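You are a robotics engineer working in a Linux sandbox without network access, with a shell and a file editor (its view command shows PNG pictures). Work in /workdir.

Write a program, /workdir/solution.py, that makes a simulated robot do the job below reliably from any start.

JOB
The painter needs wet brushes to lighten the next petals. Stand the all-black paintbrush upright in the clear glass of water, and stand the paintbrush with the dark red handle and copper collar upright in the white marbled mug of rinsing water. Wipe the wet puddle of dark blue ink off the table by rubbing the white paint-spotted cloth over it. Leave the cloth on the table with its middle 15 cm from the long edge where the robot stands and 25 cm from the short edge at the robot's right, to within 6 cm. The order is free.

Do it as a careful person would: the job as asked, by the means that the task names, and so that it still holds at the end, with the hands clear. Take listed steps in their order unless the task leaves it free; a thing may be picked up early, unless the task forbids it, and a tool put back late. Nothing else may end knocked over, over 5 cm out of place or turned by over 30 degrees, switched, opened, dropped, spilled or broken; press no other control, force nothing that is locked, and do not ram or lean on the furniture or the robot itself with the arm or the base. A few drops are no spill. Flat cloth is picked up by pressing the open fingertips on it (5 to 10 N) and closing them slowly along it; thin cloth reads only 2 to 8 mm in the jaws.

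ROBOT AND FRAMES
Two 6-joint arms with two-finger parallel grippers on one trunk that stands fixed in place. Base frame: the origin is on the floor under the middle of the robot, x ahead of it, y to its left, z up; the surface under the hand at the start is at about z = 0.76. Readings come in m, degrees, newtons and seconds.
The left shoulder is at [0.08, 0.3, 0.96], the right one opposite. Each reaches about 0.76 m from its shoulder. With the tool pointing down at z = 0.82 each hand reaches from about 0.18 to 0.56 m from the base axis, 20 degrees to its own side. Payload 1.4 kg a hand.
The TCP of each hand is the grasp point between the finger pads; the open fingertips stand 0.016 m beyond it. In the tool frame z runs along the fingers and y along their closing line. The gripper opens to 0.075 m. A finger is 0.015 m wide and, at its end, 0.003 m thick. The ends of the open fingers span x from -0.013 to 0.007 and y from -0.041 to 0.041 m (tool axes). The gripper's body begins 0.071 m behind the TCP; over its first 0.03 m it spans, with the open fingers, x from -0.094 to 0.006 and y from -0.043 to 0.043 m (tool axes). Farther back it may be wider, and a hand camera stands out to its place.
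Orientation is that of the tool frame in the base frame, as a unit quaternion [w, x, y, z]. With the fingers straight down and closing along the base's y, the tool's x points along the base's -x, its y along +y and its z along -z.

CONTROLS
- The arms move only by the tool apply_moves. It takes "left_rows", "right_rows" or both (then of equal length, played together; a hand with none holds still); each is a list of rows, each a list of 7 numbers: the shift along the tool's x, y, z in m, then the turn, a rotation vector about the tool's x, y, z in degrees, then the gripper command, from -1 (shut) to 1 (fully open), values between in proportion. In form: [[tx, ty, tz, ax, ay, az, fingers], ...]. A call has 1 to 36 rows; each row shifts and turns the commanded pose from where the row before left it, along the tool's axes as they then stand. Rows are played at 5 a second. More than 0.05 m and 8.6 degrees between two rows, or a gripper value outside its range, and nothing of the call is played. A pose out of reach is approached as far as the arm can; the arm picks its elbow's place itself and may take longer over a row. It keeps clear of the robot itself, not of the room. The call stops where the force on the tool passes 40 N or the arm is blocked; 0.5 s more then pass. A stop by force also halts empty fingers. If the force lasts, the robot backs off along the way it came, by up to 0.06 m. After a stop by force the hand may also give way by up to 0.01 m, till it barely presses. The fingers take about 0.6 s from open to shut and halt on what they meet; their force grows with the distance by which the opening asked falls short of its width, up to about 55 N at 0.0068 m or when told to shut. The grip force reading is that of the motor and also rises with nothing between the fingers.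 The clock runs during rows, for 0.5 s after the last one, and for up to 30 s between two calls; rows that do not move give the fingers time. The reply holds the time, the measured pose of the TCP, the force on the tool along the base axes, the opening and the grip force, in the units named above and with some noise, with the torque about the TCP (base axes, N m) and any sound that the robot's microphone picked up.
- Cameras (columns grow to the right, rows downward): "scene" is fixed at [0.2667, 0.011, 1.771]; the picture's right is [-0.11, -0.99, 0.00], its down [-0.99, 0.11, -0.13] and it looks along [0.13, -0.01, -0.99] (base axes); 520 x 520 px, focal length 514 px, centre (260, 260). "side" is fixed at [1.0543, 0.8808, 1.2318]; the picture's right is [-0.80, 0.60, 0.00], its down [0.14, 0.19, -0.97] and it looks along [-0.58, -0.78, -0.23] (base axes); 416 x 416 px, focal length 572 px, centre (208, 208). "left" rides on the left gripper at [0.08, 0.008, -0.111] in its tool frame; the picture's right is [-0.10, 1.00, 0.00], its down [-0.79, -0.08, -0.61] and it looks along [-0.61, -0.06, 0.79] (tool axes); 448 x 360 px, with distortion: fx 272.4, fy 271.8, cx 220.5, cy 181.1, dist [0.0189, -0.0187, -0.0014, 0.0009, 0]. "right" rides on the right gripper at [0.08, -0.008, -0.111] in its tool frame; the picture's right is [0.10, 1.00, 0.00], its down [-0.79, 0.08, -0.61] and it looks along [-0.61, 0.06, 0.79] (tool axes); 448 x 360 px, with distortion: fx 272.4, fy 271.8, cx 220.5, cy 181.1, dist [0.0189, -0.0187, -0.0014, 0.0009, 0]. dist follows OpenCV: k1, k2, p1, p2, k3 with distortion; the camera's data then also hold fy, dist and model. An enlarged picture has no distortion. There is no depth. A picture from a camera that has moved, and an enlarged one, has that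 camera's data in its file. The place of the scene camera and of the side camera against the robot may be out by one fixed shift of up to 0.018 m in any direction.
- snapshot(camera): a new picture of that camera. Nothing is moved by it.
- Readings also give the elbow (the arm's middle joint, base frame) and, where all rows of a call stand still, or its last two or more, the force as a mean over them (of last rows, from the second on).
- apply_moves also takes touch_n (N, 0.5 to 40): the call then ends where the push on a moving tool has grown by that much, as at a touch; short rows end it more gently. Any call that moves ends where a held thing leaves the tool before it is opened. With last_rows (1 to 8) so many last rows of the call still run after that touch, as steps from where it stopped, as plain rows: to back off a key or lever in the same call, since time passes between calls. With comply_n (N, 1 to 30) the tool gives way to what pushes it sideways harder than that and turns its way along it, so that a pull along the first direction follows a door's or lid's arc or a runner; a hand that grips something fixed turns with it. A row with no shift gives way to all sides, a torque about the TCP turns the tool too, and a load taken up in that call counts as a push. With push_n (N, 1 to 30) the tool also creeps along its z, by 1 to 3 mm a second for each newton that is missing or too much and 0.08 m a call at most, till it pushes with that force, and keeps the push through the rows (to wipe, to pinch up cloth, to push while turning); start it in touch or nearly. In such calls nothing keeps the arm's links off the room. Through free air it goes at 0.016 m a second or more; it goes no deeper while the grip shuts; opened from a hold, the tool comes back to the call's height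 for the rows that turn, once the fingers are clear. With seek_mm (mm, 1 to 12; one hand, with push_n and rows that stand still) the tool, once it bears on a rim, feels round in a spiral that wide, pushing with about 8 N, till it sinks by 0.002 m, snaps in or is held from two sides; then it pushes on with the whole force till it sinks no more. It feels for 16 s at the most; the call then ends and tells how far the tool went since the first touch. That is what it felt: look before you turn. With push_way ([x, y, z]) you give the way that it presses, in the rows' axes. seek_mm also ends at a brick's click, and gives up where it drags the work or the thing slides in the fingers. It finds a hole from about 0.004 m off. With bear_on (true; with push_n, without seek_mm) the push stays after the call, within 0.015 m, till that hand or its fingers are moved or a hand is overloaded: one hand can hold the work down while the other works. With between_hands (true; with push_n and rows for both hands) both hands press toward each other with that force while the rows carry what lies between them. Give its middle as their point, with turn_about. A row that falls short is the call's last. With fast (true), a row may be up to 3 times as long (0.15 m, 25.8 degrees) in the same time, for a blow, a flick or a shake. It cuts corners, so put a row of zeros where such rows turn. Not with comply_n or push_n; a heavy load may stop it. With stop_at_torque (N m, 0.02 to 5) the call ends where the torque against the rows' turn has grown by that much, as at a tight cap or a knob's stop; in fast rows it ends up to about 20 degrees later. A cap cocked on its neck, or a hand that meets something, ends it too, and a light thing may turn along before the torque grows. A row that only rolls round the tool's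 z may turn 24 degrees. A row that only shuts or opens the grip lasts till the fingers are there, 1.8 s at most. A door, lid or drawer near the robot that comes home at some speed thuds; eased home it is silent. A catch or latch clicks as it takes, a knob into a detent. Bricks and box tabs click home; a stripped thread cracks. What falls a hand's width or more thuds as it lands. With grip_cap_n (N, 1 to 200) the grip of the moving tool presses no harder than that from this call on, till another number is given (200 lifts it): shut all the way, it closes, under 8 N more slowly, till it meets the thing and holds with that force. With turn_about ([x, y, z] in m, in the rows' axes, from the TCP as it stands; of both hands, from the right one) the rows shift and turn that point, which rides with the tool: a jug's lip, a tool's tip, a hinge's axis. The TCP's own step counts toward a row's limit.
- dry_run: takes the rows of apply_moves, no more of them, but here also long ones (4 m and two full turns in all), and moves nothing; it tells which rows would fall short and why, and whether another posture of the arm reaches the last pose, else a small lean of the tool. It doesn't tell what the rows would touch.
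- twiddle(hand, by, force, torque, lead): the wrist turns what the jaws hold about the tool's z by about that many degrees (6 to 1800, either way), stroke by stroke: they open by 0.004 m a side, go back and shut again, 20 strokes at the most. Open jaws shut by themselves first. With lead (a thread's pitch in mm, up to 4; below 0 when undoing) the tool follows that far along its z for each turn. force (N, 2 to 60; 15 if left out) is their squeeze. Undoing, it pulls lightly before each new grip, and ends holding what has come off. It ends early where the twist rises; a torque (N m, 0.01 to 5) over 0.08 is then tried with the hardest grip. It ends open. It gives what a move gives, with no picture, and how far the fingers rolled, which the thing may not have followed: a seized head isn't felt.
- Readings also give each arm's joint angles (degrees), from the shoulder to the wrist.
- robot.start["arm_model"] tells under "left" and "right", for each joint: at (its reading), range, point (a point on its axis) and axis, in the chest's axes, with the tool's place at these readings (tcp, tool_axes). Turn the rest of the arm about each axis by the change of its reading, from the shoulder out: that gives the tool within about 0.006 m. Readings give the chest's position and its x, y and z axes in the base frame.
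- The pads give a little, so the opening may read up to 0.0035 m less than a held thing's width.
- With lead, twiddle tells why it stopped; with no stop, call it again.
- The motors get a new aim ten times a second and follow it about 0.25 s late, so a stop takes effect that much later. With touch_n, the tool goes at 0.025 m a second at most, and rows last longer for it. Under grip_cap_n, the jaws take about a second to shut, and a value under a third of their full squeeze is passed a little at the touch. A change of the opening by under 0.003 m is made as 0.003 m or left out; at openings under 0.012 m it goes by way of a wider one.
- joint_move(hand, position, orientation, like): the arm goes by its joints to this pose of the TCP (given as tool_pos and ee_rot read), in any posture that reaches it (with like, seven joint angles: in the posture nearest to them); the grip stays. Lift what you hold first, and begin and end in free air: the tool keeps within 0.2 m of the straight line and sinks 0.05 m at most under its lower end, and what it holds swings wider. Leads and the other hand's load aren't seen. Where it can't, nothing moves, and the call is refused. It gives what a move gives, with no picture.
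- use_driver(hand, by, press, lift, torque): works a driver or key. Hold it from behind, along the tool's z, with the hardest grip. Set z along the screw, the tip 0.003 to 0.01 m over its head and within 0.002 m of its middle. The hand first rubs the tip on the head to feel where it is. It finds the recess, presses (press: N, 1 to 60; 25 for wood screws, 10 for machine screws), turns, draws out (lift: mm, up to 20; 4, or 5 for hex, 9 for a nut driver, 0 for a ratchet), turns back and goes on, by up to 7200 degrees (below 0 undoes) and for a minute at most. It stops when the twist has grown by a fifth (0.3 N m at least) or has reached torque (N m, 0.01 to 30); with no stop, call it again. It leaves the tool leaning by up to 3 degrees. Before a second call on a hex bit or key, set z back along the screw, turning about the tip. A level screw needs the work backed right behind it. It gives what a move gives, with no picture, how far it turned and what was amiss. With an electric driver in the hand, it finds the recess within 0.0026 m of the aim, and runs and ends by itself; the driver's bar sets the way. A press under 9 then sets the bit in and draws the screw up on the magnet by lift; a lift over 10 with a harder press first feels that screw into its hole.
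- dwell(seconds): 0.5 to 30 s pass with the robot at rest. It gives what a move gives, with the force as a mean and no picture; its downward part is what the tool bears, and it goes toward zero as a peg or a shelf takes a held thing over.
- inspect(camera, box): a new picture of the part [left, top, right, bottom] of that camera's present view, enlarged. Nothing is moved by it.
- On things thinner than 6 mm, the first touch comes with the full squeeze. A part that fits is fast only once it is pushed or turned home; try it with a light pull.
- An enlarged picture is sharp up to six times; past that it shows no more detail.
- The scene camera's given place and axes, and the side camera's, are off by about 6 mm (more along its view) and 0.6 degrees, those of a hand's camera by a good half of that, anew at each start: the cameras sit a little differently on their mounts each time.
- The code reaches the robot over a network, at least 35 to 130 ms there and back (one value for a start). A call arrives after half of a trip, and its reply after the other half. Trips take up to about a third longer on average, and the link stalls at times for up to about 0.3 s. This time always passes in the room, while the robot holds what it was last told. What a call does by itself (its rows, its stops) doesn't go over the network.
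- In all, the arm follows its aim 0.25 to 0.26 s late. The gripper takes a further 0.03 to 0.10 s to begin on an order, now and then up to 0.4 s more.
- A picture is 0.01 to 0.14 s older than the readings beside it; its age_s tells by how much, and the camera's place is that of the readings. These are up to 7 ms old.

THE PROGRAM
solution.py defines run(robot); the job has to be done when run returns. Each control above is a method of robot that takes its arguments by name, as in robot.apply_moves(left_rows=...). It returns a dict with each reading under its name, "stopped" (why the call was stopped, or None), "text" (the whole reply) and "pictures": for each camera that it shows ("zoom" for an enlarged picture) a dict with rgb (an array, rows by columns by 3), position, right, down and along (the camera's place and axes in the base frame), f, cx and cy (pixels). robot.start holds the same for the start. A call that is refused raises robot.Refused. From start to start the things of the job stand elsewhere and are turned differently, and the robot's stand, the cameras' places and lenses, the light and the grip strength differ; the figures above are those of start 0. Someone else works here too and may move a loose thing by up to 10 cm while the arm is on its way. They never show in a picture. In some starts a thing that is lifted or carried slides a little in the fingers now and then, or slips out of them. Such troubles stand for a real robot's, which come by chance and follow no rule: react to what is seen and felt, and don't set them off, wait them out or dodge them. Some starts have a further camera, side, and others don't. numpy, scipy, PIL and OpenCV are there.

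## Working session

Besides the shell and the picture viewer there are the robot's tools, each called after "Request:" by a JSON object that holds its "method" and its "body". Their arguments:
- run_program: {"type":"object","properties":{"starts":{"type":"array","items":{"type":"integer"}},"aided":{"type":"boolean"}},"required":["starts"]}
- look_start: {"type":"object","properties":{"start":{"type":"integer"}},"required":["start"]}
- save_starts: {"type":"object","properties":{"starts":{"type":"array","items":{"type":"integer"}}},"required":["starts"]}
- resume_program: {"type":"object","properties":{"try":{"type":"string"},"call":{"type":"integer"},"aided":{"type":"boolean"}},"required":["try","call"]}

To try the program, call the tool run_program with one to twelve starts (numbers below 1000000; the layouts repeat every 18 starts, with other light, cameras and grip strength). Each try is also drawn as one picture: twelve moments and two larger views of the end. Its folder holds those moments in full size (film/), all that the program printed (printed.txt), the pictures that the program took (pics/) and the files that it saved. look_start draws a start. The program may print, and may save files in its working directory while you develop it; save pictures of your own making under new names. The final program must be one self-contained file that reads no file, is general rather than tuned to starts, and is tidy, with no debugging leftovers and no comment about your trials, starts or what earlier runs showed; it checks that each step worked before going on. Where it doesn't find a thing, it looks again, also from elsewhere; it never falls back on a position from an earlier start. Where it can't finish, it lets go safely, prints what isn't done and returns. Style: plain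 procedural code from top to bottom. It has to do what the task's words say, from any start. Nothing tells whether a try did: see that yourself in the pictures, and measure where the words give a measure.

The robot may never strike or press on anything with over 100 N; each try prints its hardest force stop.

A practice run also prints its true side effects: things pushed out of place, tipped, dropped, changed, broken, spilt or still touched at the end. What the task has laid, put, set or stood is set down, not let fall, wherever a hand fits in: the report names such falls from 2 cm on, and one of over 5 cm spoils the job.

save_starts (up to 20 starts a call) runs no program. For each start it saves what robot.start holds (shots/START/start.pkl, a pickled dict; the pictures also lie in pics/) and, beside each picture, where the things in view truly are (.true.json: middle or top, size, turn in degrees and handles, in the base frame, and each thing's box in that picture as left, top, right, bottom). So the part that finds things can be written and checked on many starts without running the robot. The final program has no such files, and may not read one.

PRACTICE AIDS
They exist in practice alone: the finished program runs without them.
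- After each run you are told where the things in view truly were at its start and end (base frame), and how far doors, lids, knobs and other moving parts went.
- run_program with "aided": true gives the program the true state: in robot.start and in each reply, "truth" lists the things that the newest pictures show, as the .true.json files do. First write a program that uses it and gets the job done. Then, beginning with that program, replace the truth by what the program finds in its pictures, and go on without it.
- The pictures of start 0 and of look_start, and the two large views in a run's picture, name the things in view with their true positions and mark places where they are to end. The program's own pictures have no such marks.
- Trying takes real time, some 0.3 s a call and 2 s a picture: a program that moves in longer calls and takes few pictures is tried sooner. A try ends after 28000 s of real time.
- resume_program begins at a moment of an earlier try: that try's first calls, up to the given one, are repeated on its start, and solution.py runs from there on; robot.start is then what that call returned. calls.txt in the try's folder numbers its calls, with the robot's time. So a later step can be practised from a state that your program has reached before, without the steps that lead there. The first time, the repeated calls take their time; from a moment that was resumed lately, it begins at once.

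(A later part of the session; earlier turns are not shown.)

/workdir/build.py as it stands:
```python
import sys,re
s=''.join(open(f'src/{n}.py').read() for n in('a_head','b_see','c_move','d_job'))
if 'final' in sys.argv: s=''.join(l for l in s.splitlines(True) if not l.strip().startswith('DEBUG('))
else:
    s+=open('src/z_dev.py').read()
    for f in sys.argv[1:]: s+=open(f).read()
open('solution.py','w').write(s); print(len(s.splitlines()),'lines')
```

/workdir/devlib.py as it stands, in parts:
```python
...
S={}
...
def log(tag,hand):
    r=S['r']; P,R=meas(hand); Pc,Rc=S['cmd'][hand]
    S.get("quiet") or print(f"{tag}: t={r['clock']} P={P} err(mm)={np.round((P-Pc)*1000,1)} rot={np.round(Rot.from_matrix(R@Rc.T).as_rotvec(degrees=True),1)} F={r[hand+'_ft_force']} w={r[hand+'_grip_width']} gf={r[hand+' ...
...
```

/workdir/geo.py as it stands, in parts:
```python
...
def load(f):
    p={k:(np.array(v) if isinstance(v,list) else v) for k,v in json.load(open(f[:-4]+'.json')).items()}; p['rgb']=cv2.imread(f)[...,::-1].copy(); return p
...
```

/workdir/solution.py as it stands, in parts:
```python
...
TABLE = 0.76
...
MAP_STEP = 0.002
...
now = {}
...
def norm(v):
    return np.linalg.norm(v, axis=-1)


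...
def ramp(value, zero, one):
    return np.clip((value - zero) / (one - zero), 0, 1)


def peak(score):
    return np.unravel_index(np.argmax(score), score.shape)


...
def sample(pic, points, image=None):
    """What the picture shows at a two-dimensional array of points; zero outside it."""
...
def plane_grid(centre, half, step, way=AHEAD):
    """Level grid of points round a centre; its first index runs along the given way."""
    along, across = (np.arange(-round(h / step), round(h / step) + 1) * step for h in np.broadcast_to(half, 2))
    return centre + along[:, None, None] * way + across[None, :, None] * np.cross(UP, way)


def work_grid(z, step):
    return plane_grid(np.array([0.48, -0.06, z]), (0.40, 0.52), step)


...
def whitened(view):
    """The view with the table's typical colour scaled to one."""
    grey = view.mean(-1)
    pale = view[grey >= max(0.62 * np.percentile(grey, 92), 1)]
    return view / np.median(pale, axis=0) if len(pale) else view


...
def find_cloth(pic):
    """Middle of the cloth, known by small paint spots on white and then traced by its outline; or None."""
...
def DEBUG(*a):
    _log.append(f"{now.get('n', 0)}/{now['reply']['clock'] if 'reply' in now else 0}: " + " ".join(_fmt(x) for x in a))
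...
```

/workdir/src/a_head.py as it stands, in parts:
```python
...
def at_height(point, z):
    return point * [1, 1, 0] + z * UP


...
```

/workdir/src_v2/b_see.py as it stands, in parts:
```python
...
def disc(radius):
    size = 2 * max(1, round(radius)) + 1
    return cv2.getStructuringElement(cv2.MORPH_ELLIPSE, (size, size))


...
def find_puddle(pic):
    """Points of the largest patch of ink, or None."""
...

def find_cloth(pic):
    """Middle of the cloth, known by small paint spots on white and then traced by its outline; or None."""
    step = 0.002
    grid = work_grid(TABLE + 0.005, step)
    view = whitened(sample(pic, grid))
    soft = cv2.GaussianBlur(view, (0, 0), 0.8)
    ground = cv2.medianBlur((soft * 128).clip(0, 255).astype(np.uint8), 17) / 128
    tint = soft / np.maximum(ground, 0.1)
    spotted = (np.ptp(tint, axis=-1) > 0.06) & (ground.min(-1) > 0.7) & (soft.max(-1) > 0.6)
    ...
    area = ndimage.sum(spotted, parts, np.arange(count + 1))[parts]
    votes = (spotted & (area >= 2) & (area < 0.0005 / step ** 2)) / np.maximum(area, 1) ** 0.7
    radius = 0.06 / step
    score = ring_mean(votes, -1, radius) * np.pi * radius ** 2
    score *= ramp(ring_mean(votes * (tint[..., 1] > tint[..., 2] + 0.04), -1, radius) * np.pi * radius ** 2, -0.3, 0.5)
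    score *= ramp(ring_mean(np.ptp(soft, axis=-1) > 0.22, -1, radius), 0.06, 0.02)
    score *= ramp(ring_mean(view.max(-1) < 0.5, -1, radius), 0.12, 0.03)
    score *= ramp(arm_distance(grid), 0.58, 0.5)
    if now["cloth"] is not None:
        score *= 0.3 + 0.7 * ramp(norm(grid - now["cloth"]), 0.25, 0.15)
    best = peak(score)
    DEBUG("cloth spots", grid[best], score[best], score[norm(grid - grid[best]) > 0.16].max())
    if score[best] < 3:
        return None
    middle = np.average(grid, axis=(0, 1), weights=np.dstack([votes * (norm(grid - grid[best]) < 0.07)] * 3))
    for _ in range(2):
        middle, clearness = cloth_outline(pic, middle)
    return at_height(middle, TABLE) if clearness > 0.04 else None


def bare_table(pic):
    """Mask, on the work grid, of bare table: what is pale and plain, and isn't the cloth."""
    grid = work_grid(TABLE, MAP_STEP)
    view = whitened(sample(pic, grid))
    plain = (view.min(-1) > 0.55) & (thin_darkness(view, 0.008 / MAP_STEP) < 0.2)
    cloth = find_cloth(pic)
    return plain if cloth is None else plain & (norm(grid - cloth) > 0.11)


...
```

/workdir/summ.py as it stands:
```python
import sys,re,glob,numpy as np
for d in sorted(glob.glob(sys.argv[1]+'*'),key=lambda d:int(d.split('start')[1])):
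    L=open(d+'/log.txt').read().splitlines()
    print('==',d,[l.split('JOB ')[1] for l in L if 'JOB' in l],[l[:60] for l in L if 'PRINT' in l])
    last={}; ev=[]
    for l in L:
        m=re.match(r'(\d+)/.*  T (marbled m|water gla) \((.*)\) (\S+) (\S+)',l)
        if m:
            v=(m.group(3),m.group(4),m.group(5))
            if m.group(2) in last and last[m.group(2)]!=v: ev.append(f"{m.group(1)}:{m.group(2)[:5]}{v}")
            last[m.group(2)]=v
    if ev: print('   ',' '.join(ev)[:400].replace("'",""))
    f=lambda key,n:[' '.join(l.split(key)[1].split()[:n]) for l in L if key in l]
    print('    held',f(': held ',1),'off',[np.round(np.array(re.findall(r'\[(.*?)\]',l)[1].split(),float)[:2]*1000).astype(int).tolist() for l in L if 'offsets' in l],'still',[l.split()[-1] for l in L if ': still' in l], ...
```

```bash
cd /workdir && python3 summ.py runs/037; grep -E "JOB|PRINT|cloth check|: cloth |pinch|: place|: edges|: shift" runs/037_start24/log.txt | grep -v "cloth spots" | cut -c1-200; grep -E "T blotting" runs/037_start24/log.txt | awk '{k=$4" "$5" "$6; if(k!=p) print $1,k; p=k}' | tr '\n' ';' | cut -c1-2500
```

```text
== runs/037_start11 ['puddle', 'cloth_place', 'red', 'red', 'ink', 'black', 'black'] ['36/73.2: PRINT FORCED setback', '125/257.5: PRINT the brush slipped out of the fingers']
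    held ['0.853', '0.857', '0.906'] off [[-19, 2], [-19, 4], [2, -1]] still ['0.905', '0.716', '0.808', '1.02', '1.01'] pinch ['0.0044'] st ['0.999', '1', '0.999'] plan ['24.1', '22.7', '4.96', '5.15']
== runs/037_start24 ['puddle', 'cloth_place', 'red', 'red', 'ink', 'cloth', 'cloth', 'cloth', 'cloth', 'cloth', 'cloth', 'black', 'black'] ['35/73.6: PRINT FORCED setback', "150/306.5: PRINT the jaws didn't get the cloth", '163/333.3: PRINT the right arm stopped: stopped in row 5 (ri', '252/554.0: PRINT the brush slipped out of the fingers', '320/663.9: PRINT Not done: leaving the cloth at its place']
    held ['0.907', '0.925', '0.907'] off [[-2, -6], [-1, -4], [-2, -4]] still ['0.911', '0.803', '0.784', '0.714', '0.816', '0.687', '0.688', '0.646', '0.675', '1.01', '1.1'] pinch ['0.0043', '0.0084', '0', '0.0081', '0.0099', '0.0077'] st ['0.996', '1', '0.998'] plan ['20.8', '8.47', '24.1', '20.1']
== runs/037_start999983 ['puddle', 'cloth_place', 'red', 'red', 'ink', 'cloth', 'black', 'black'] ['34/73.2: PRINT FORCED setback', '144/302.8: PRINT the brush slipped out of the fingers']
    176:water(0.682 -0.072 0.806, -83, 0) 177:water(0.683 -0.076 0.806, -82, 0)
    held ['0.857', '0.88', '0.863'] off [[-15, 5], [-13, 5], [3, -2]] still ['0.934', '0.899', '0.801', '0.763', '0.954', '1.07'] pinch ['0.0065', '0.007'] st ['0.999', '1', '1'] plan ['22.5', '19.6', '3.39', '4.5']
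8/16.1: JOB puddle
10/22.1: shift [-0.001901 0.01033 -2.22e-16] 740 774
15/31.4: JOB cloth_place
15/31.4: edges ([0.18 -0.2 0.76] [-1 0.008727 -0]) ([0.42 -0.464 0.76] [-0.01309 -1 -0])
15/31.4: place [0.33 -0.213 0.76]
17/34.2: JOB red
35/73.6: PRINT FORCED setback
47/99.4: JOB red
93/164.1: JOB ink
93/164.1: cloth [0.313 -0.232 0.76] right 0.0307 180
99/185.4: pinch 0.0043
117/233.4: cloth check [-0.005924 -0.04608 0]
118/233.4: JOB cloth
118/233.4: cloth [0.324 -0.259 0.76] right 2.449e-16 180
124/250.9: pinch 0.0084
139/280.0: cloth check [0.143 -0.01908 0]
140/280.0: JOB cloth
144/293.5: cloth [0.468 -0.243 0.76] right 2.449e-16 180
150/306.5: pinch 0
150/306.5: PRINT the jaws didn't get the cloth
156/317.0: cloth check [0.04143 -0.01474 0]
157/317.0: JOB cloth
157/317.0: cloth [0.371 -0.228 0.76] right 2.449e-16 180
163/333.3: PRINT the right arm stopped: stopped in row 5 (right hand): the held thing left the tool; the commanded pose is now the measured one
174/360.3: cloth check [0.04211 -0.02126 0]
175/360.3: JOB cloth
181/379.4: cloth [0.372 -0.234 0.76] right 2.449e-16 180
187/397.7: pinch 0.0081
198/423.5: cloth check [-0.03362 -0.008789 0]
199/423.5: JOB cloth
199/423.5: cloth [0.296 -0.222 0.76] right 0.03807 180
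205/451.5: pinch 0.0099
216/477.0: cloth check [0.04926 -0.009203 0]
217/477.0: JOB cloth
217/477.0: cloth [0.379 -0.222 0.76] right 2.449e-16 180
223/494.9: pinch 0.0077
240/528.9: cloth check [0.153 -0.07145 0]
240/528.9: JOB black
252/554.0: PRINT the brush slipped out of the fingers
263/580.4: cloth check [0.151 -0.07049 0]
263/580.4: JOB black
307/663.9: cloth check [0.154 -0.06945 0]
320/663.9: PRINT Not done: leaving the cloth at its place
1/0.0: (0.313 -0.222 0.763);99/180.0: (0.311 -0.226 0.767);100/185.4: (0.308 -0.224 0.767);101/186.2: (0.309 -0.222 0.771);102/187.0: (0.313 -0.1 0.774);103/189.6: (0.314 -0.099 0.771);104/191.4: (0.289 -0.009 0.771);105/199.2: (0.33 -0.069 0.77);106/207.0: (0.313 -0.067 0.771);107/212.4: (0.311 -0.079 0.77);108/213.3: (0.315 -0.215 0.771);109/215.7: (0.316 -0.216 0.77);110/216.5: (0.317 -0.242 0.769);111/223.1: (0.317 -0.242 0.77);123/243.1: (0.317 -0.241 0.77);124/246.2: (0.318 -0.236 0.775);125/250.9: (0.314 -0.243 0.777);126/251.7: (0.317 -0.24 0.785);127/252.5: (0.322 -0.215 0.788);128/253.7: (0.323 -0.213 0.78);129/254.5: (0.323 -0.211 0.776);162/328.3: (0.323 -0.21 0.776);163/331.4: (0.322 -0.215 0.776);165/334.4: (0.323 -0.215 0.776);166/336.1: (0.323 -0.216 0.775);187/389.3: (0.327 -0.221 0.777);188/397.7: (0.326 -0.22 0.777);189/398.6: (0.324 -0.22 0.783);190/399.4: (0.299 -0.207 0.783);191/400.8: (0.298 -0.205 0.781);192/401.6: (0.302 -0.213 0.778);193/413.1: (0.306 -0.214 0.777);204/433.8: (0.309 -0.211 0.775);205/436.9: (0.311 -0.208 0.78);206/451.5: (0.306 -0.217 0.783);207/452.3: (0.312 -0.214 0.787);208/453.1: (0.342 -0.211 0.788);209/454.1: (0.341 -0.214 0.783);210/454.9: (0.343 -0.209 0.776);211/466.6: (0.342 -0.209 0.776);222/486.9: (0.344 -0.208 0.774);223/490.1: (0.346 -0.209 0.777);224/494.9: (0.345 -0.212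 0.777);225/495.7: (0.344 -0.209 0.779);226/496.5: (0.307 -0.2 0.78);227/497.9: (0.306 -0.199 0.778);228/498.7: (0.304 -0.202 0.776);
```

View /workdir/runs/037_start24/film.png

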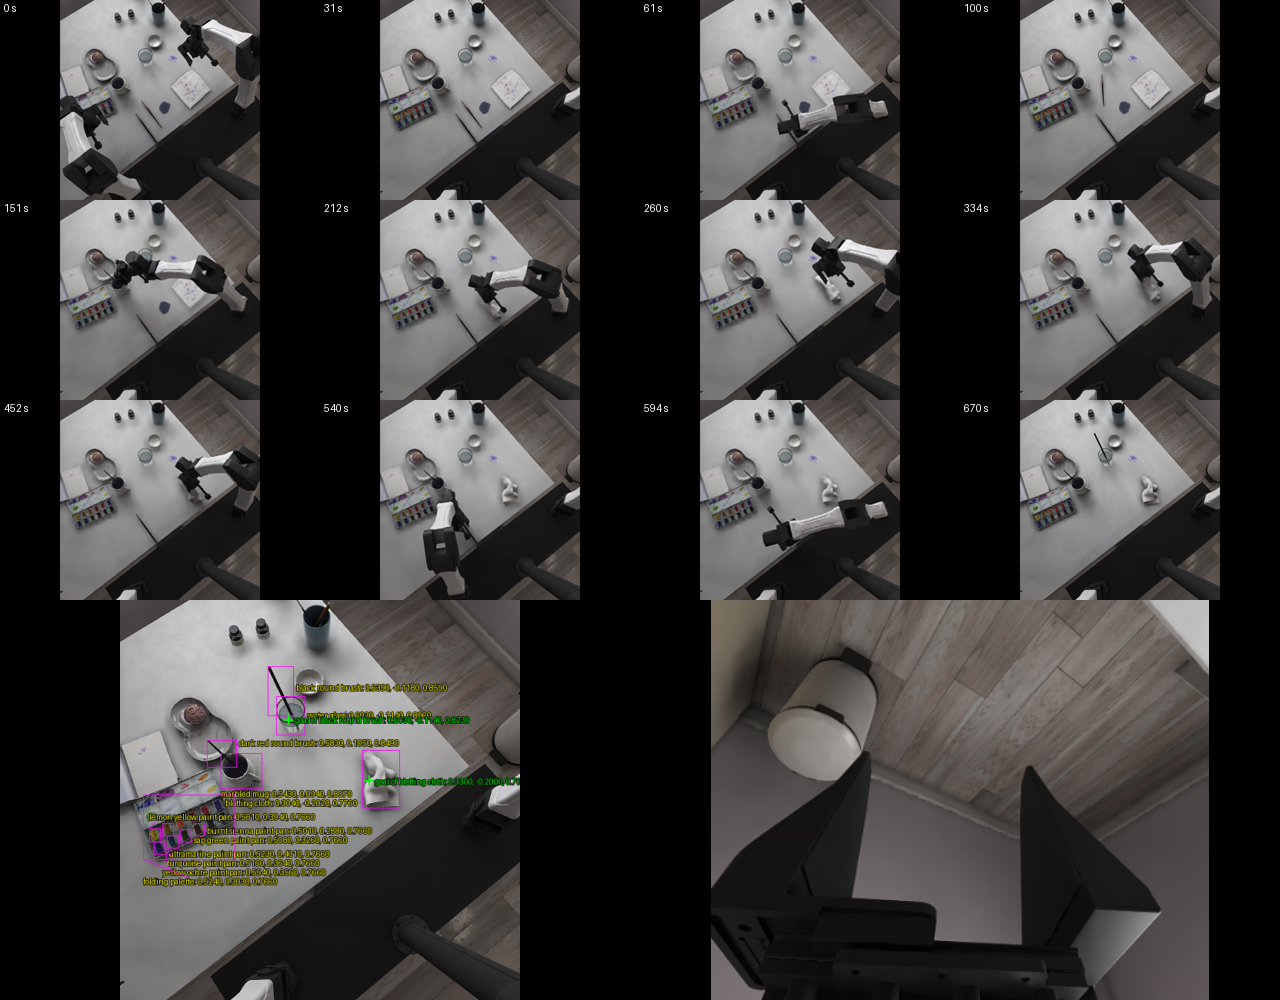

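```bash
cd /workdir && grep -E "^(10[7-9]|11[0-7])/" runs/037_start24/log.txt | grep -v -E "T (marbled|water|black|dark)|: line" | cut -c1-190; ls runs/037_start24/pics | grep scene.png | tr '\n' ' '; grep -E "cloth spots|outline" runs/037_start24/log.txt | awk -F'[/:]' '{if($1!=p){n=0}; p=$1; n++; if(n<=3)print}' | cut -c1-140 | sed -n 19,60p; cat geo.py | head -40
```

```text
107/212.4:   . r 1 () [0.319 -0.0784 0.785] (-3.3 -1 3.2) 0.0043 [36 37 0 103 42 90 37] 
107/212.4:   T blotting  (0.311 -0.079 0.77) None None
108/213.3:   . r 9 () [0.324 -0.218 0.788] (2.5 2.9 -0.7) 0.0043 [16 27 0 118 37 92 16] 
108/213.3:   T blotting  (0.315 -0.215 0.771) None None
109/215.7:   . r 1 () [0.326 -0.218 0.784] (1.1 2.3 3.8) 0.0043 [15 27 0 119 35 91 15] 
109/215.7:   T blotting  (0.316 -0.216 0.77) None None
110/216.5:   . r 5 () [0.329 -0.217 0.784] (2 1.9 2.1) 0.0747 [15 27 0 120 34 91 15] 
110/216.5:   T blotting  (0.317 -0.242 0.769) None None
111/223.1:   . r 5 () [0.327 -0.218 0.907] (-1.2 -1.5 -3.3) 0.0747 [16 14 0 106 62 91 15] 
111/223.1:   T blotting  (0.317 -0.242 0.77) None None
112/224.7:   T blotting  (0.317 -0.242 0.77) None None
113/225.8:   . r 3 () [0.326 -0.218 0.908] (0.5 -0.5 -1.9) 0.0747 [16 14 0 106 62 91 15] 
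113/225.8:   T blotting  (0.317 -0.242 0.77) None None
114/227.0:   . r 3 () [0.326 -0.217 0.997] (-3.4 -1.5 -4.2) 0.0747 [16 12 0 88 82 91 15] 
114/227.0:   T blotting  (0.317 -0.242 0.77) None None
115/228.3:   . r 22 () [0.215 -0.565 0.998] (1.8 -2.3 1.9) 0.0747 [-60 10 0 89 73 89 0] 
115/228.3:   T blotting  (0.317 -0.242 0.77) None None
116/233.4:   T blotting  (0.317 -0.242 0.77) None None
116/233.4: cloth spots [0.304 -0.26 0.765] 9.42 2.43
116/233.4: outline [0.322 -0.254 0.765] [0.324 -0.259 0.765] 0.06636 0.109
116/233.4: outline [0.324 -0.259 0.765] [0.324 -0.259 0.765] 0.06664 0.108
116/233.4: mug 0.846
116/233.4: glass 0.853
117/233.4:   T blotting  (0.317 -0.242 0.77) None None
117/233.4: cloth spots [0.304 -0.26 0.765] 9.42 2.43
117/233.4: outline [0.322 -0.254 0.765] [0.324 -0.259 0.765] 0.06636 0.109
117/233.4: outline [0.324 -0.259 0.765] [0.324 -0.259 0.765] 0.06664 0.108
117/233.4: cloth check [-0.005924 -0.04608 0]
000_scene.png 010_scene.png 019_scene.png 021_scene.png 059_scene.png 103_scene.png 140_scene.png 161_scene.png 185_scene.png 198_scene.png 231_scene.png 251_scene.png 270_scene.png 294_scene.png 340_scene.png 116/233.4: cloth spots [0.304 -0.26 0.765] 9.42 2.43
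116/233.4: outline [0.322 -0.254 0.765] [0.324 -0.259 0.765] 0.06636 0.109
116/233.4: outline [0.324 -0.259 0.765] [0.324 -0.259 0.765] 0.06664 0.108
117/233.4: cloth spots [0.304 -0.26 0.765] 9.42 2.43
117/233.4: outline [0.322 -0.254 0.765] [0.324 -0.259 0.765] 0.06636 0.109
117/233.4: outline [0.324 -0.259 0.765] [0.324 -0.259 0.765] 0.06664 0.108
118/233.4: cloth spots [0.304 -0.26 0.765] 9.42 2.43
118/233.4: outline [0.322 -0.254 0.765] [0.324 -0.259 0.765] 0.06636 0.109
118/233.4: outline [0.324 -0.259 0.765] [0.324 -0.259 0.765] 0.06664 0.108
135/267.8: cloth spots [0.488 -0.222 0.765] 2.45 1.39
135/267.8: cloth spots [0.488 -0.222 0.765] 2.45 1.39
136/267.8: cloth spots [0.49 -0.22 0.765] 9.84 6.9
136/267.8: outline [0.518 -0.252 0.765] [0.512 -0.247 0.765] 0.127 0.03885
136/267.8: outline [0.512 -0.247 0.765] [0.505 -0.245 0.765] 0.13 0.0388
138/274.5: cloth spots [0.464 -0.218 0.765] 3 2.158e-16
138/274.5: outline [0.491 -0.246 0.765] [0.471 -0.236 0.765] 0.116 0.08257
138/274.5: outline [0.471 -0.236 0.765] [0.473 -0.232 0.765] 0.113 0.08165
140/280.0: cloth spots [0.488 -0.222 0.765] 2.45 1.39
141/280.0: cloth spots [0.49 -0.22 0.765] 11 8.13
141/280.0: outline [0.518 -0.253 0.765] [0.513 -0.251 0.765] 0.129 0.03797
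141/280.0: outline [0.513 -0.251 0.765] [0.512 -0.237 0.765] 0.123 0.0374
143/287.9: cloth spots [0.466 -0.216 0.765] 3.08 4.231e-16
143/287.9: outline [0.49 -0.247 0.765] [0.469 -0.239 0.765] 0.113 0.08264
143/287.9: outline [0.469 -0.239 0.765] [0.468 -0.243 0.765] 0.114 0.08305
156/317.0: cloth spots [0.292 -0.258 0.765] 5.4 2.39
156/317.0: outline [0.34 -0.236 0.765] [0.361 -0.233 0.765] 0.04523 0.07774
156/317.0: outline [0.361 -0.233 0.765] [0.371 -0.228 0.765] 0.04099 0.092
157/317.0: cloth spots [0.292 -0.258 0.765] 5.4 2.39
157/317.0: outline [0.34 -0.236 0.765] [0.361 -0.233 0.765] 0.04523 0.07774
157/317.0: outline [0.361 -0.233 0.765] [0.371 -0.228 0.765] 0.04099 0.092
168/342.8: cloth spots [0.488 -0.222 0.765] 2.41 2.28
168/342.8: cloth spots [0.488 -0.222 0.765] 2.41 2.28
169/342.8: cloth spots [0.49 -0.22 0.765] 10.9 7.79
169/342.8: outline [0.518 -0.253 0.765] [0.523 -0.243 0.765] 0.116 0.03591
169/342.8: outline [0.523 -0.243 0.765] [0.521 -0.235 0.765] 0.112 0.03964
171/349.3: cloth spots [0.466 -0.216 0.765] 2.66 2.678e-16
173/354.8: cloth spots [0.364 -0.188 0.765] 7.94 2.14
173/354.8: outline [0.339 -0.22 0.765] [0.361 -0.231 0.765] 0.04158 0.06164
173/354.8: outline [0.361 -0.231 0.765] [0.372 -0.234 0.765] 0.04399 0.119
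175/360.3: cloth spots [0.488 -0.222 0.765] 2.41 2.28
176/360.3: cloth spots [0.484 -0.224 0.765] 10.8 7.98
176/360.3: outline [0.517 -0.253 0.765] [0.522 -0.242 0.765] 0.117 0.03611
import json,cv2,numpy as np
from devlib import proj
def load(f):
    p={k:(np.array(v) if isinstance(v,list) else v) for k,v in json.load(open(f[:-4]+'.json')).items()}; p['rgb']=cv2.imread(f)[...,::-1].copy(); return p
def back(p,u,v,z):
    d=p['along']+p['right']*(u-p['cx'])/p['f']+p['down']*(v-p['cy'])/p['f']; return p['position']+d*(z-p['position'][2])/d[2]
if __name__=='__main__':
    p=load('runs/002_start0/pics/001_zoom.png')
    print('mug outer',np.linalg.norm(back(p,145,237,.855)-back(p,385,237,.855))/2,'inner',np.linalg.norm(back(p,152,237,.855)-back(p,378,237,.855))/2)
    print('far rim inner',back(p,265,125,.855),'near',back(p,265,348,.855),[ (z,back(p,268,151,z)[0].round(4)) for z in(.82,.825,.83,.835,.84)])
    p=load('runs/002_start0/pics/002_zoom.png')
    print('glass',np.linalg.norm(back(p,171,180,.852)-back(p,418,180,.852))/2,back(p,295,180,.852))
    p=load('runs/002_start0/pics/003_zoom.png')
    for n,a,b in(('red',(250,94),(278,380)),('black',(153,165),(180,467))): print(n,back(p,*a,.764),back(p,*b,.764))
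    print('collar',back(p,252,119,.764),back(p,257,169,.764))
    # platform front edge from two cameras
    import pickle
    for i,uv in((0,(260,382)),(16,(260,392)),(11,(260,412)),(9,(260,418))):
        q=pickle.load(open(f'shots/{i}/start.pkl','rb'))['pictures']['scene']; print(i,q['position'][0],[back(q,*uv,z)[0].round(3) for z in(.84,.87,.9)])
    for i,uv in((6,(300,205)),(17,(130,222)),(13,(345,330))):
        q=pickle.load(open(f'shots/{i}/start.pkl','rb'))['pictures']['scene']; print(i,q['position'][0],[back(q,*uv,z)[0].round(3) for z in(.84,.87,.9)])
```

```bash
cd /workdir && mkdir -p keep && cp -r runs/037_start24 keep/ && cat > tmp/clothview.py <<'E'
import sys,glob; sys.path.insert(0,'.')
import numpy as np, cv2
import solution as S
from geo import load
tiles=[]
for d in sys.argv[1:]:
  for f in sorted(glob.glob(d+'/pics/*_scene.png'))[5:]:
    p=load(f); g=S.plane_grid(np.array([0.36,-0.22,0.765]),(0.2,0.16),0.00125)
    t=np.ascontiguousarray(S.sample(p,g)[::-1,::-1].clip(0,255).astype(np.uint8)); cv2.putText(t,f[-13:-10],(3,14),0,0.5,(255,0,0),1); tiles.append(t)
while len(tiles)%5: tiles.append(0*tiles[0])
cv2.imwrite('tmp/a.png',np.vstack([np.hstack(tiles[i:i+5]) for i in range(0,len(tiles),5)])[...,::-1])
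E
python3 tmp/clothview.py keep/037_start24; for d in runs/0{16,17,18,19,20,21,28,29,30,31,35,36,37}_*; do echo -n "$(basename $d):$(ls $d/pics 2>/dev/null | wc -l) "; done
```

```text
016_start101:0 016_start202:0 016_start303:0 016_start404:0 016_start505:0 016_start606:0 016_start707:0 016_start808:0 017_start0:0 017_start2:0 017_start5:0 017_start7:0 018_start1234:0 018_start13579:0 018_start161803:0 018_start2345:0 018_start24680:0 018_start271828:0 018_start31415:0 018_start577215:0 018_start86420:0 018_start999983:0 019_start13:0 019_start14:0 019_start15:0 019_start271828:0 019_start577215:0 019_start999983:0 020_start0:0 020_start13:0 020_start16:0 021_start13:0 021_start14:0 021_start15:0 021_start999983:0 028_start15:0 028_start271828:0 028_start577215:0 028_start999983:0 029_start2:116 029_start271828:104 029_start999983:100 030_start123470:104 030_start192867:86 030_start296272:84 030_start322788:88 030_start363654:100 030_start437695:86 030_start567399:84 030_start589477:94 030_start970535:80 031_start110094:110 031_start114273:90 031_start257468:100 031_start263993:114 031_start271694:80 031_start355072:100 031_start632752:86 031_start836387:94 031_start836929:86 035_start110094:70 035_start192867:78 035_start23:70 035_start24:82 035_start263993:92 035_start42:88 036_start110094:84 036_start192867:104 036_start23:72 036_start24:90 036_start263993:108 036_start42:96 036_start6:78 037_start11:100 037_start24:204 037_start999983:108 
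```

View /workdir/tmp/a.png

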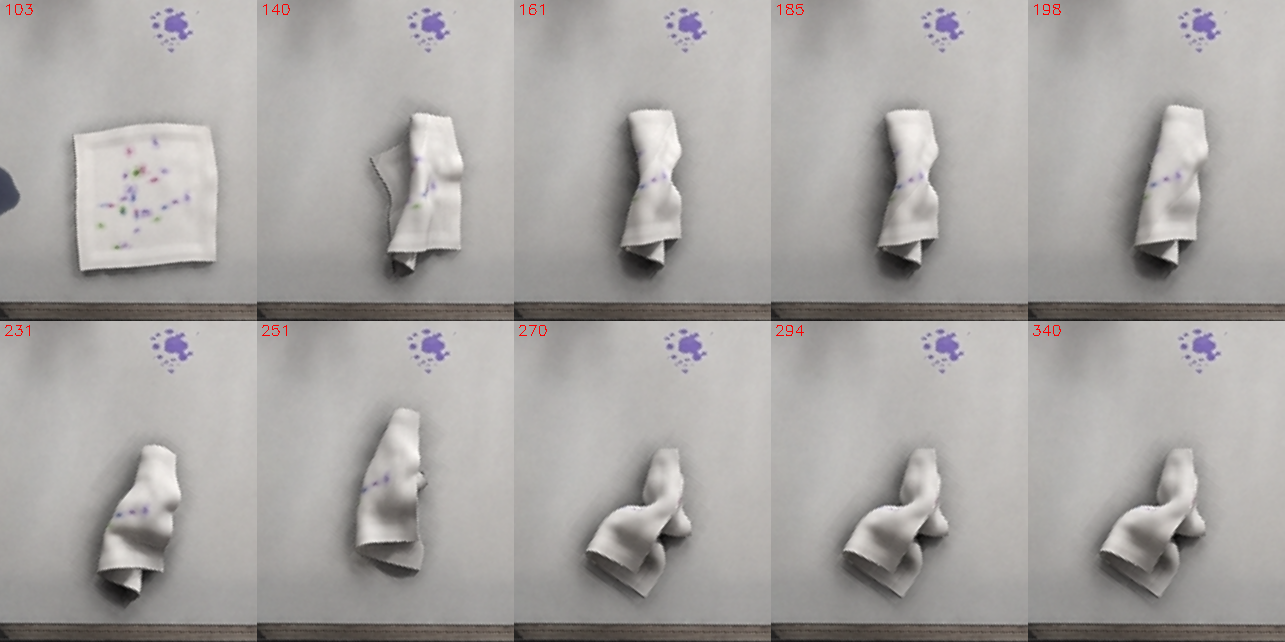

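```bash
cd /workdir && ls runs/030_start123470 runs/037_start24; for d in runs/029_* runs/030_* runs/031_* runs/037_start11 runs/037_start999983; do mkdir -p keep/$(basename $d)/pics; cp $d/pics/*_scene.* keep/$(basename $d)/pics/; cp $d/log.txt keep/$(basename $d)/ 2>/dev/null; done; du -sh keep; ls keep/037_start24/pics | head -20; ls keep/030_start123470/pics
cat > tmp/rough.py <<'E'
import sys,glob; sys.path.insert(0,'.')
from solution import *
import solution as S
from geo import load
now['cloth']=None
tiles=[]
for d in sorted(glob.glob('keep/0*')):
    fs=sorted(glob.glob(d+'/pics/*_scene.png'))
    a,b=load(fs[1]),load(fs[-1]); c=find_cloth(a)
    grid=work_grid(TABLE+0.01,MAP_STEP)
    view=whitened(sample(b,grid)); g=ndimage.gaussian_gradient_magnitude(view.mean(-1),1.0)
    i,j=peak(-norm(grid-c)); sl=np.s_[max(i-80,0):max(i-80,0)+160,max(j-80,0):max(j-80,0)+160]
    v=(view[sl]*190).clip(0,255).astype(np.uint8); m=np.dstack([g[sl]>0.008,g[sl]>0.012,g[sl]>0.018]).astype(np.uint8)*255
    t=np.ascontiguousarray(np.hstack([v[::-1,::-1],m[::-1,::-1]])); cv2.putText(t,d[5:],(3,12),0,0.4,(255,0,0),1); tiles.append(t)
    print(d,np.percentile(g[view.min(-1)>0.8],[25,50]).round(4),end='; ')
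while len(tiles)%4: tiles.append(0*tiles[0])
cv2.imwrite('tmp/a.png',np.vstack([np.hstack(tiles[i:i+4]) for i in range(0,len(tiles),4)])[...,::-1])
E
python3 tmp/rough.py
```

```text
runs/030_start123470:
calls.txt
film
film.png
pics
printed.txt
solution.py

runs/037_start24:
calls.txt
film
film.png
log.txt
pics
printed.txt
solution.py
102M	keep
000_left.json
000_left.png
000_right.json
000_right.png
000_scene.json
000_scene.png
000_side.json
000_side.png
010_scene.json
010_scene.png
013_right.json
013_right.png
019_scene.json
019_scene.png
021_scene.json
021_scene.png
022_zoom.json
022_zoom.png
023_zoom.json
023_zoom.png
000_scene.json
000_scene.png
010_scene.json
010_scene.png
019_scene.json
019_scene.png
021_scene.json
021_scene.png
066_scene.json
066_scene.png
106_scene.json
106_scene.png
147_scene.json
147_scene.png
keep/029_start2 [0.0025 0.0042]; keep/029_start271828 [0.0023 0.004 ]; keep/029_start999983 [0.0019 0.0032]; keep/030_start123470 [0.0025 0.0044]; keep/030_start192867 [0.0036 0.0059]; keep/030_start296272 [0.002  0.0034]; keep/030_start322788 [0.0031 0.0052]; keep/030_start363654 [0.0028 0.0048]; keep/030_start437695 [0.0037 0.0062]; keep/030_start567399 [0.004  0.0066]; keep/030_start589477 [0.0019 0.0033]; keep/030_start970535 [0.0028 0.0047]; keep/031_start110094 [0.0031 0.0053]; keep/031_start114273 [0.0039 0.0065]; keep/031_start257468 [0.0034 0.0057]; keep/031_start263993 [0.0025 0.0044]; keep/031_start271694 [0.0017 0.003 ]; keep/031_start355072 [0.0033 0.0056]; keep/031_start632752 [0.0034 0.0056]; keep/031_start836387 [0.0021 0.0036]; keep/031_start836929 [0.0022 0.0038]; keep/037_start11 [0.002  0.0035]; keep/037_start24 [0.0024 0.004 ]; keep/037_start999983 [0.0019 0.0033]; 
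```

View /workdir/tmp/a.png

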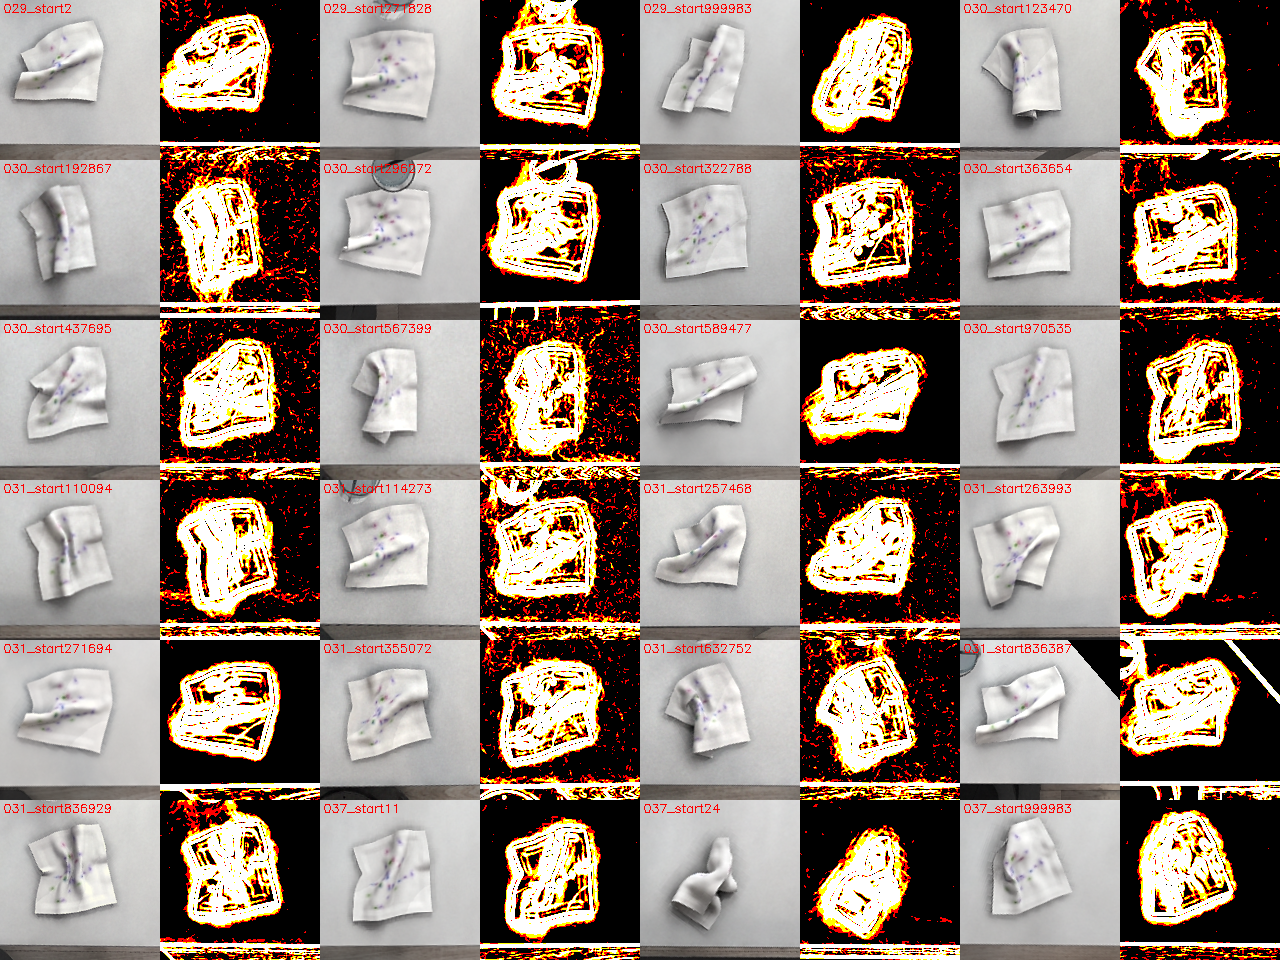

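```bash
cd /workdir && cp -r src src_v3 && python3 - <<'E'
import re
b=open('src/b_see.py').read()
old=b[b.index('def find_cloth(pic):'):b.index('def bare_table(pic):')]
new=old.replace('def find_cloth(pic):','def find_spotted_cloth(pic):').replace('''    if now["cloth"] is not None:
        score *= 0.3 + 0.7 * ramp(norm(grid - now["cloth"]), 0.25, 0.15)
''','')
new+='''def sharp_edges(pic, steepness):
    """Mask, on the work grid, of where the brightness changes sharply."""
    view = whitened(sample(pic, work_grid(TABLE + 0.01, MAP_STEP)))
    return (ndimage.gaussian_gradient_magnitude(view.mean(-1), 1.0) > steepness).astype(np.uint8)


def find_used_cloth(pic, backdrop):
    """Middle of the cloth that may lie folded over its spots: the largest pale patch of new edges; or None."""
    grid = work_grid(TABLE, MAP_STEP)
    patches = cv2.morphologyEx(sharp_edges(pic, 0.03) * ~backdrop, cv2.MORPH_CLOSE, disc(0.012 / MAP_STEP))
    patches = cv2.morphologyEx(ndimage.binary_fill_holes(patches).astype(np.uint8), cv2.MORPH_OPEN, disc(0.016 / MAP_STEP))
    parts, count = ndimage.label(patches)
    pale = whitened(sample(pic, grid)).min(-1) > 0.7
    areas = ndimage.sum(pale * patches, parts, np.arange(count + 1)) * MAP_STEP ** 2
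    DEBUG("used cloth", np.sort(areas)[::-1][:3])
    return grid[parts == areas.argmax()].mean(0) if 0.008 < areas.max() < 0.045 else None


def find_cloth(pic):
    used = now["backdrop"] is not None and pic["camera"] == "scene"
    cloth = find_used_cloth(pic, now["backdrop"]) if used else None
    return find_spotted_cloth(pic) if cloth is None else cloth


'''
open('src/b_see.py','w').write(b.replace(old,new))
E
python3 build.py; cat > tmp/used.py <<'E'
import sys,glob,re; sys.path.insert(0,'.')
from solution import *
import solution as S
from geo import load
S.DEBUG=lambda *a: last.__setitem__(a[0],a[1:])
last={}
for d in sorted(glob.glob('keep/0*')):
    fs=sorted(glob.glob(d+'/pics/*_scene.png'))[1:]
    pics=[load(f) for f in fs]; c0=find_spotted_cloth(pics[0]); grid=work_grid(TABLE,MAP_STEP)
    k=max(i for i,p in enumerate(pics) if (q:=find_puddle(p)) is not None and norm(q.mean(0)-find_puddle(pics[0]).mean(0))<0.02)
    back=(cv2.dilate(sharp_edges(pics[k],0.025),disc(2))>0)&(norm(grid-c0)>0.125)
    s=d[5:].ljust(17)
    for p in pics[k+1:]:
        u=find_used_cloth(p,back); o=find_spotted_cloth(p); f=lambda v:'None' if v is None else str(np.round((v-c0)[:2]*1000).astype(int).tolist())
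        s+=f" | {f(u)} old {f(o)} A {np.round(last['used cloth'][0][:2]*1e4).astype(int).tolist()}"
    try:
        T=[np.array(l.split('(')[1].split(')')[0].split(),float) for l in open(d+'/log.txt') if 'T blotting' in l]; s+=f" true {np.round((T[-1]-T[0])[:2]*1000)}"
    except Exception: pass
    print(s.replace(', ',','))
E
python3 tmp/used.py
```

```text
1311 lines
029_start2        | [23,39] old [28,30] A [239,0] | [24,39] old [29,29] A [239,0] | [24,39] old [28,31] A [238,0] true [26. 37.]
029_start271828   | [12,19] old [15,10] A [301,0] | [10,20] old [15,10] A [293,0] | [11,19] old [17,11] A [295,0] true [14. 16.]
029_start999983   | [11,28] old [4,22] A [223,0] | [11,27] old [4,22] A [222,0] | [11,27] old [6,22] A [224,0] true [17. 22.]
030_start123470   | [7,28] old [24,18] A [203,0] | [6,28] old [24,21] A [201,0]
030_start192867   | [8,41] old [19,33] A [178,0] | [8,41] old [17,33] A [180,0]
030_start296272   | [22,27] old [19,18] A [299,0] | [22,27] old [20,18] A [297,0]
030_start322788   | [12,33] old [18,23] A [296,0] | [12,33] old [18,23] A [297,0]
030_start363654   | [5,28] old [9,20] A [274,0] | [5,28] old [10,20] A [273,0]
030_start437695   | [5,24] old [13,18] A [251,0] | [5,25] old [13,20] A [249,0]
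030_start567399   | [6,26] old [21,15] A [195,0] | [7,25] old [23,16] A [200,0]
030_start589477   | [12,23] old [19,13] A [197,0] | [12,23] old [19,13] A [197,0]
030_start970535   | [-9,5] old [8,7] A [236,0] | [-3,13] old [9,7] A [278,0]
031_start110094   | [12,25] old [15,17] A [241,0] | [11,25] old [15,18] A [239,0] | [12,26] old [16,18] A [241,0] | [11,26] old [15,18] A [241,0] | [11,26] old [16,18] A [240,0] | [12,26] old [15,18] A [240,0] | [12,26] old [16,18] A [243,0]
031_start114273   | [18,27] old [25,19] A [278,0] | [18,27] old [25,19] A [279,0]
031_start257468   | [14,25] old [25,12] A [230,0] | [14,26] old [26,13] A [229,0]
031_start263993   | [13,50] old [28,41] A [262,0] | [12,50] old [28,42] A [263,0] | [12,50] old [28,42] A [262,0]
031_start271694   | [16,22] old [23,17] A [268,0] | [16,22] old [23,16] A [269,0]
031_start355072   | [14,24] old [15,25] A [295,0] | [14,25] old [15,25] A [293,0]
031_start632752   | [13,25] old [24,16] A [221,0] | [13,24] old [24,16] A [222,0]
031_start836387   | [23,34] old [25,26] A [251,0] | [22,34] old [25,26] A [250,0]
031_start836929   | [12,16] old [17,13] A [268,0] | [12,15] old [17,13] A [265,0]
037_start11       | [0,18] old [5,12] A [279,0] | [0,18] old [5,12] A [280,0] | [0,18] old [5,13] A [280,0] true [ 8. 13.]
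037_start24       | [-2,-16] old [10,-26] A [156,0] | [1,20] old None A [114,0] | [1,20] old None A [113,0] | [2,12] old [18,-1] A [132,0] | [-17,15] old [-18,11] A [110,0] | [19,22] old [65,11] A [125,0] | [-16,29] old None A [102,0] | [-16,29] old None A [102,0] | [-16,29] old None A [105,0] true [-9. 20.]
037_start999983   | [4,17] old [10,-12] A [251,0] | [15,29] old [29,7] A [243,0] | [15,30] old [29,7] A [244,0] | [14,29] old [28,7] A [244,0] true [23. 29.]
```

```bash
cd /workdir && python3 - <<'E'
b=open('src/b_see.py').read()
old=b[b.index('def sharp_edges('):b.index('def find_cloth(pic):')]
new='''def sharp_edges(view):
    return (ndimage.gaussian_gradient_magnitude(view.mean(-1), 1.0) > 0.027).astype(np.uint8)


def backdrop_of(pic, cloth):
    """Mask, on the work grid, that covers the edges of everything but the cloth."""
    grid = work_grid(TABLE + 0.01, MAP_STEP)
    return (cv2.dilate(sharp_edges(whitened(sample(pic, grid))), disc(3)) > 0) & (norm(grid - cloth) > 0.12)


def find_used_cloth(pic, backdrop):
    """Middle of a cloth that may lie folded over its spots: the largest pale patch of new edges; or None."""
    grid = work_grid(TABLE + 0.01, MAP_STEP)
    view = whitened(sample(pic, grid))
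    dark = cv2.dilate((view.min(-1) < 0.4).astype(np.uint8), disc(0.008 / MAP_STEP)) > 0
    patches = cv2.morphologyEx(sharp_edges(view) * ~(backdrop | dark), cv2.MORPH_CLOSE, disc(0.02 / MAP_STEP))
    patches = ndimage.binary_opening(ndimage.binary_fill_holes(patches), disc(0.016 / MAP_STEP))
    parts, count = ndimage.label(patches)
    areas = ndimage.sum(patches & (view.min(-1) > 0.7), parts, np.arange(count + 1)) * MAP_STEP ** 2
    DEBUG("used cloth", np.sort(areas)[::-1][:3])
    return at_height(grid[parts == areas.argmax()].mean(0), TABLE) if 0.006 < areas.max() < 0.045 else None


'''
open('src/b_see.py','w').write(b.replace(old,new))
u=open('tmp/used.py').read()
u=u.replace("back=(cv2.dilate(sharp_edges(pics[k],0.025),disc(2))>0)&(norm(grid-c0)>0.125)","back=backdrop_of(pics[k],c0)").replace("for p in pics[k+1:]:","for p in pics[:1]+(pics[k+1:] if 'start24' in d else [pics[k+1],pics[-1]]):").replace(" old {f(o)}","").replace("; o=find_spotted_cloth(p)","")
open('tmp/used.py','w').write(u)
E
python3 build.py; time python3 tmp/used.py
```

```text
1316 lines
029_start2        | [-2,5] A [341,0] | [24,37] A [248,0] | [24,37] A [248,0] true [26. 37.]
029_start271828   | [-4,5] A [346,0] | [11,19] A [308,0] | [11,18] A [305,0] true [14. 16.]
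029_start999983   | [-1,7] A [351,0] | [11,28] A [232,0] | [11,28] A [233,0] true [17. 22.]
030_start123470   | [-7,6] A [326,0] | [7,29] A [208,0] | [6,29] A [207,0]
030_start192867   | [-5,7] A [330,0] | [10,41] A [190,0] | [9,41] A [191,0]
030_start296272   | [4,5] A [353,0] | [21,27] A [302,0] | [22,27] A [304,0]
030_start322788   | [2,3] A [308,0] | [12,33] A [303,0] | [13,33] A [305,0]
030_start363654   | [-3,5] A [331,0] | [6,27] A [283,0] | [5,27] A [285,0]
030_start437695   | [-4,5] A [337,8] | [8,24] A [267,0] | [7,25] A [266,0]
030_start567399   | [-2,5] A [347,23] | [7,25] A [210,0] | [7,25] A [213,0]
030_start589477   | [-4,6] A [337,0] | [13,24] A [208,0] | [12,24] A [206,0]
030_start970535   | [-6,2] A [337,0] | [-2,12] A [281,0] | [-2,13] A [283,0]
031_start110094   | [-2,8] A [334,0] | [12,26] A [251,0] | [12,27] A [252,0]
031_start114273   | [-3,4] A [335,10] | [19,26] A [290,0] | [19,27] A [293,0]
031_start257468   | [-4,2] A [343,0] | [16,26] A [243,0] | [15,26] A [238,0]
031_start263993   | [-3,5] A [343,0] | [13,50] A [270,0] | [13,50] A [269,0]
031_start271694   | [-3,2] A [350,0] | [16,21] A [279,0] | [16,22] A [280,0]
031_start355072   | [-1,0] A [353,5] | [15,24] A [304,0] | [16,24] A [303,0]
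031_start632752   | [-3,6] A [336,0] | [13,24] A [225,0] | [12,24] A [226,0]
031_start836387   | [2,1] A [367,0] | [22,34] A [260,0] | [23,33] A [257,0]
031_start836929   | [-3,2] A [346,0] | [13,15] A [277,0] | [13,14] A [277,0]
037_start11       | [-3,6] A [339,6] | [2,18] A [287,0] | [2,18] A [288,0] true [ 8. 13.]
037_start24       | [-5,6] A [333,0] | [-2,-16] A [162,0] | [18,19] A [121,0] | [19,19] A [120,0] | [17,9] A [141,0] | [-8,11] A [122,0] | [21,23] A [135,0] | [-15,29] A [110,0] | [-15,29] A [111,0] | [-14,27] A [115,0] true [-9. 20.]
037_start999983   | [-1,7] A [350,0] | [6,17] A [259,0] | [17,30] A [253,0] true [23. 29.]
real	0m29.007s
user	0m27.304s
sys	0m2.626s
```

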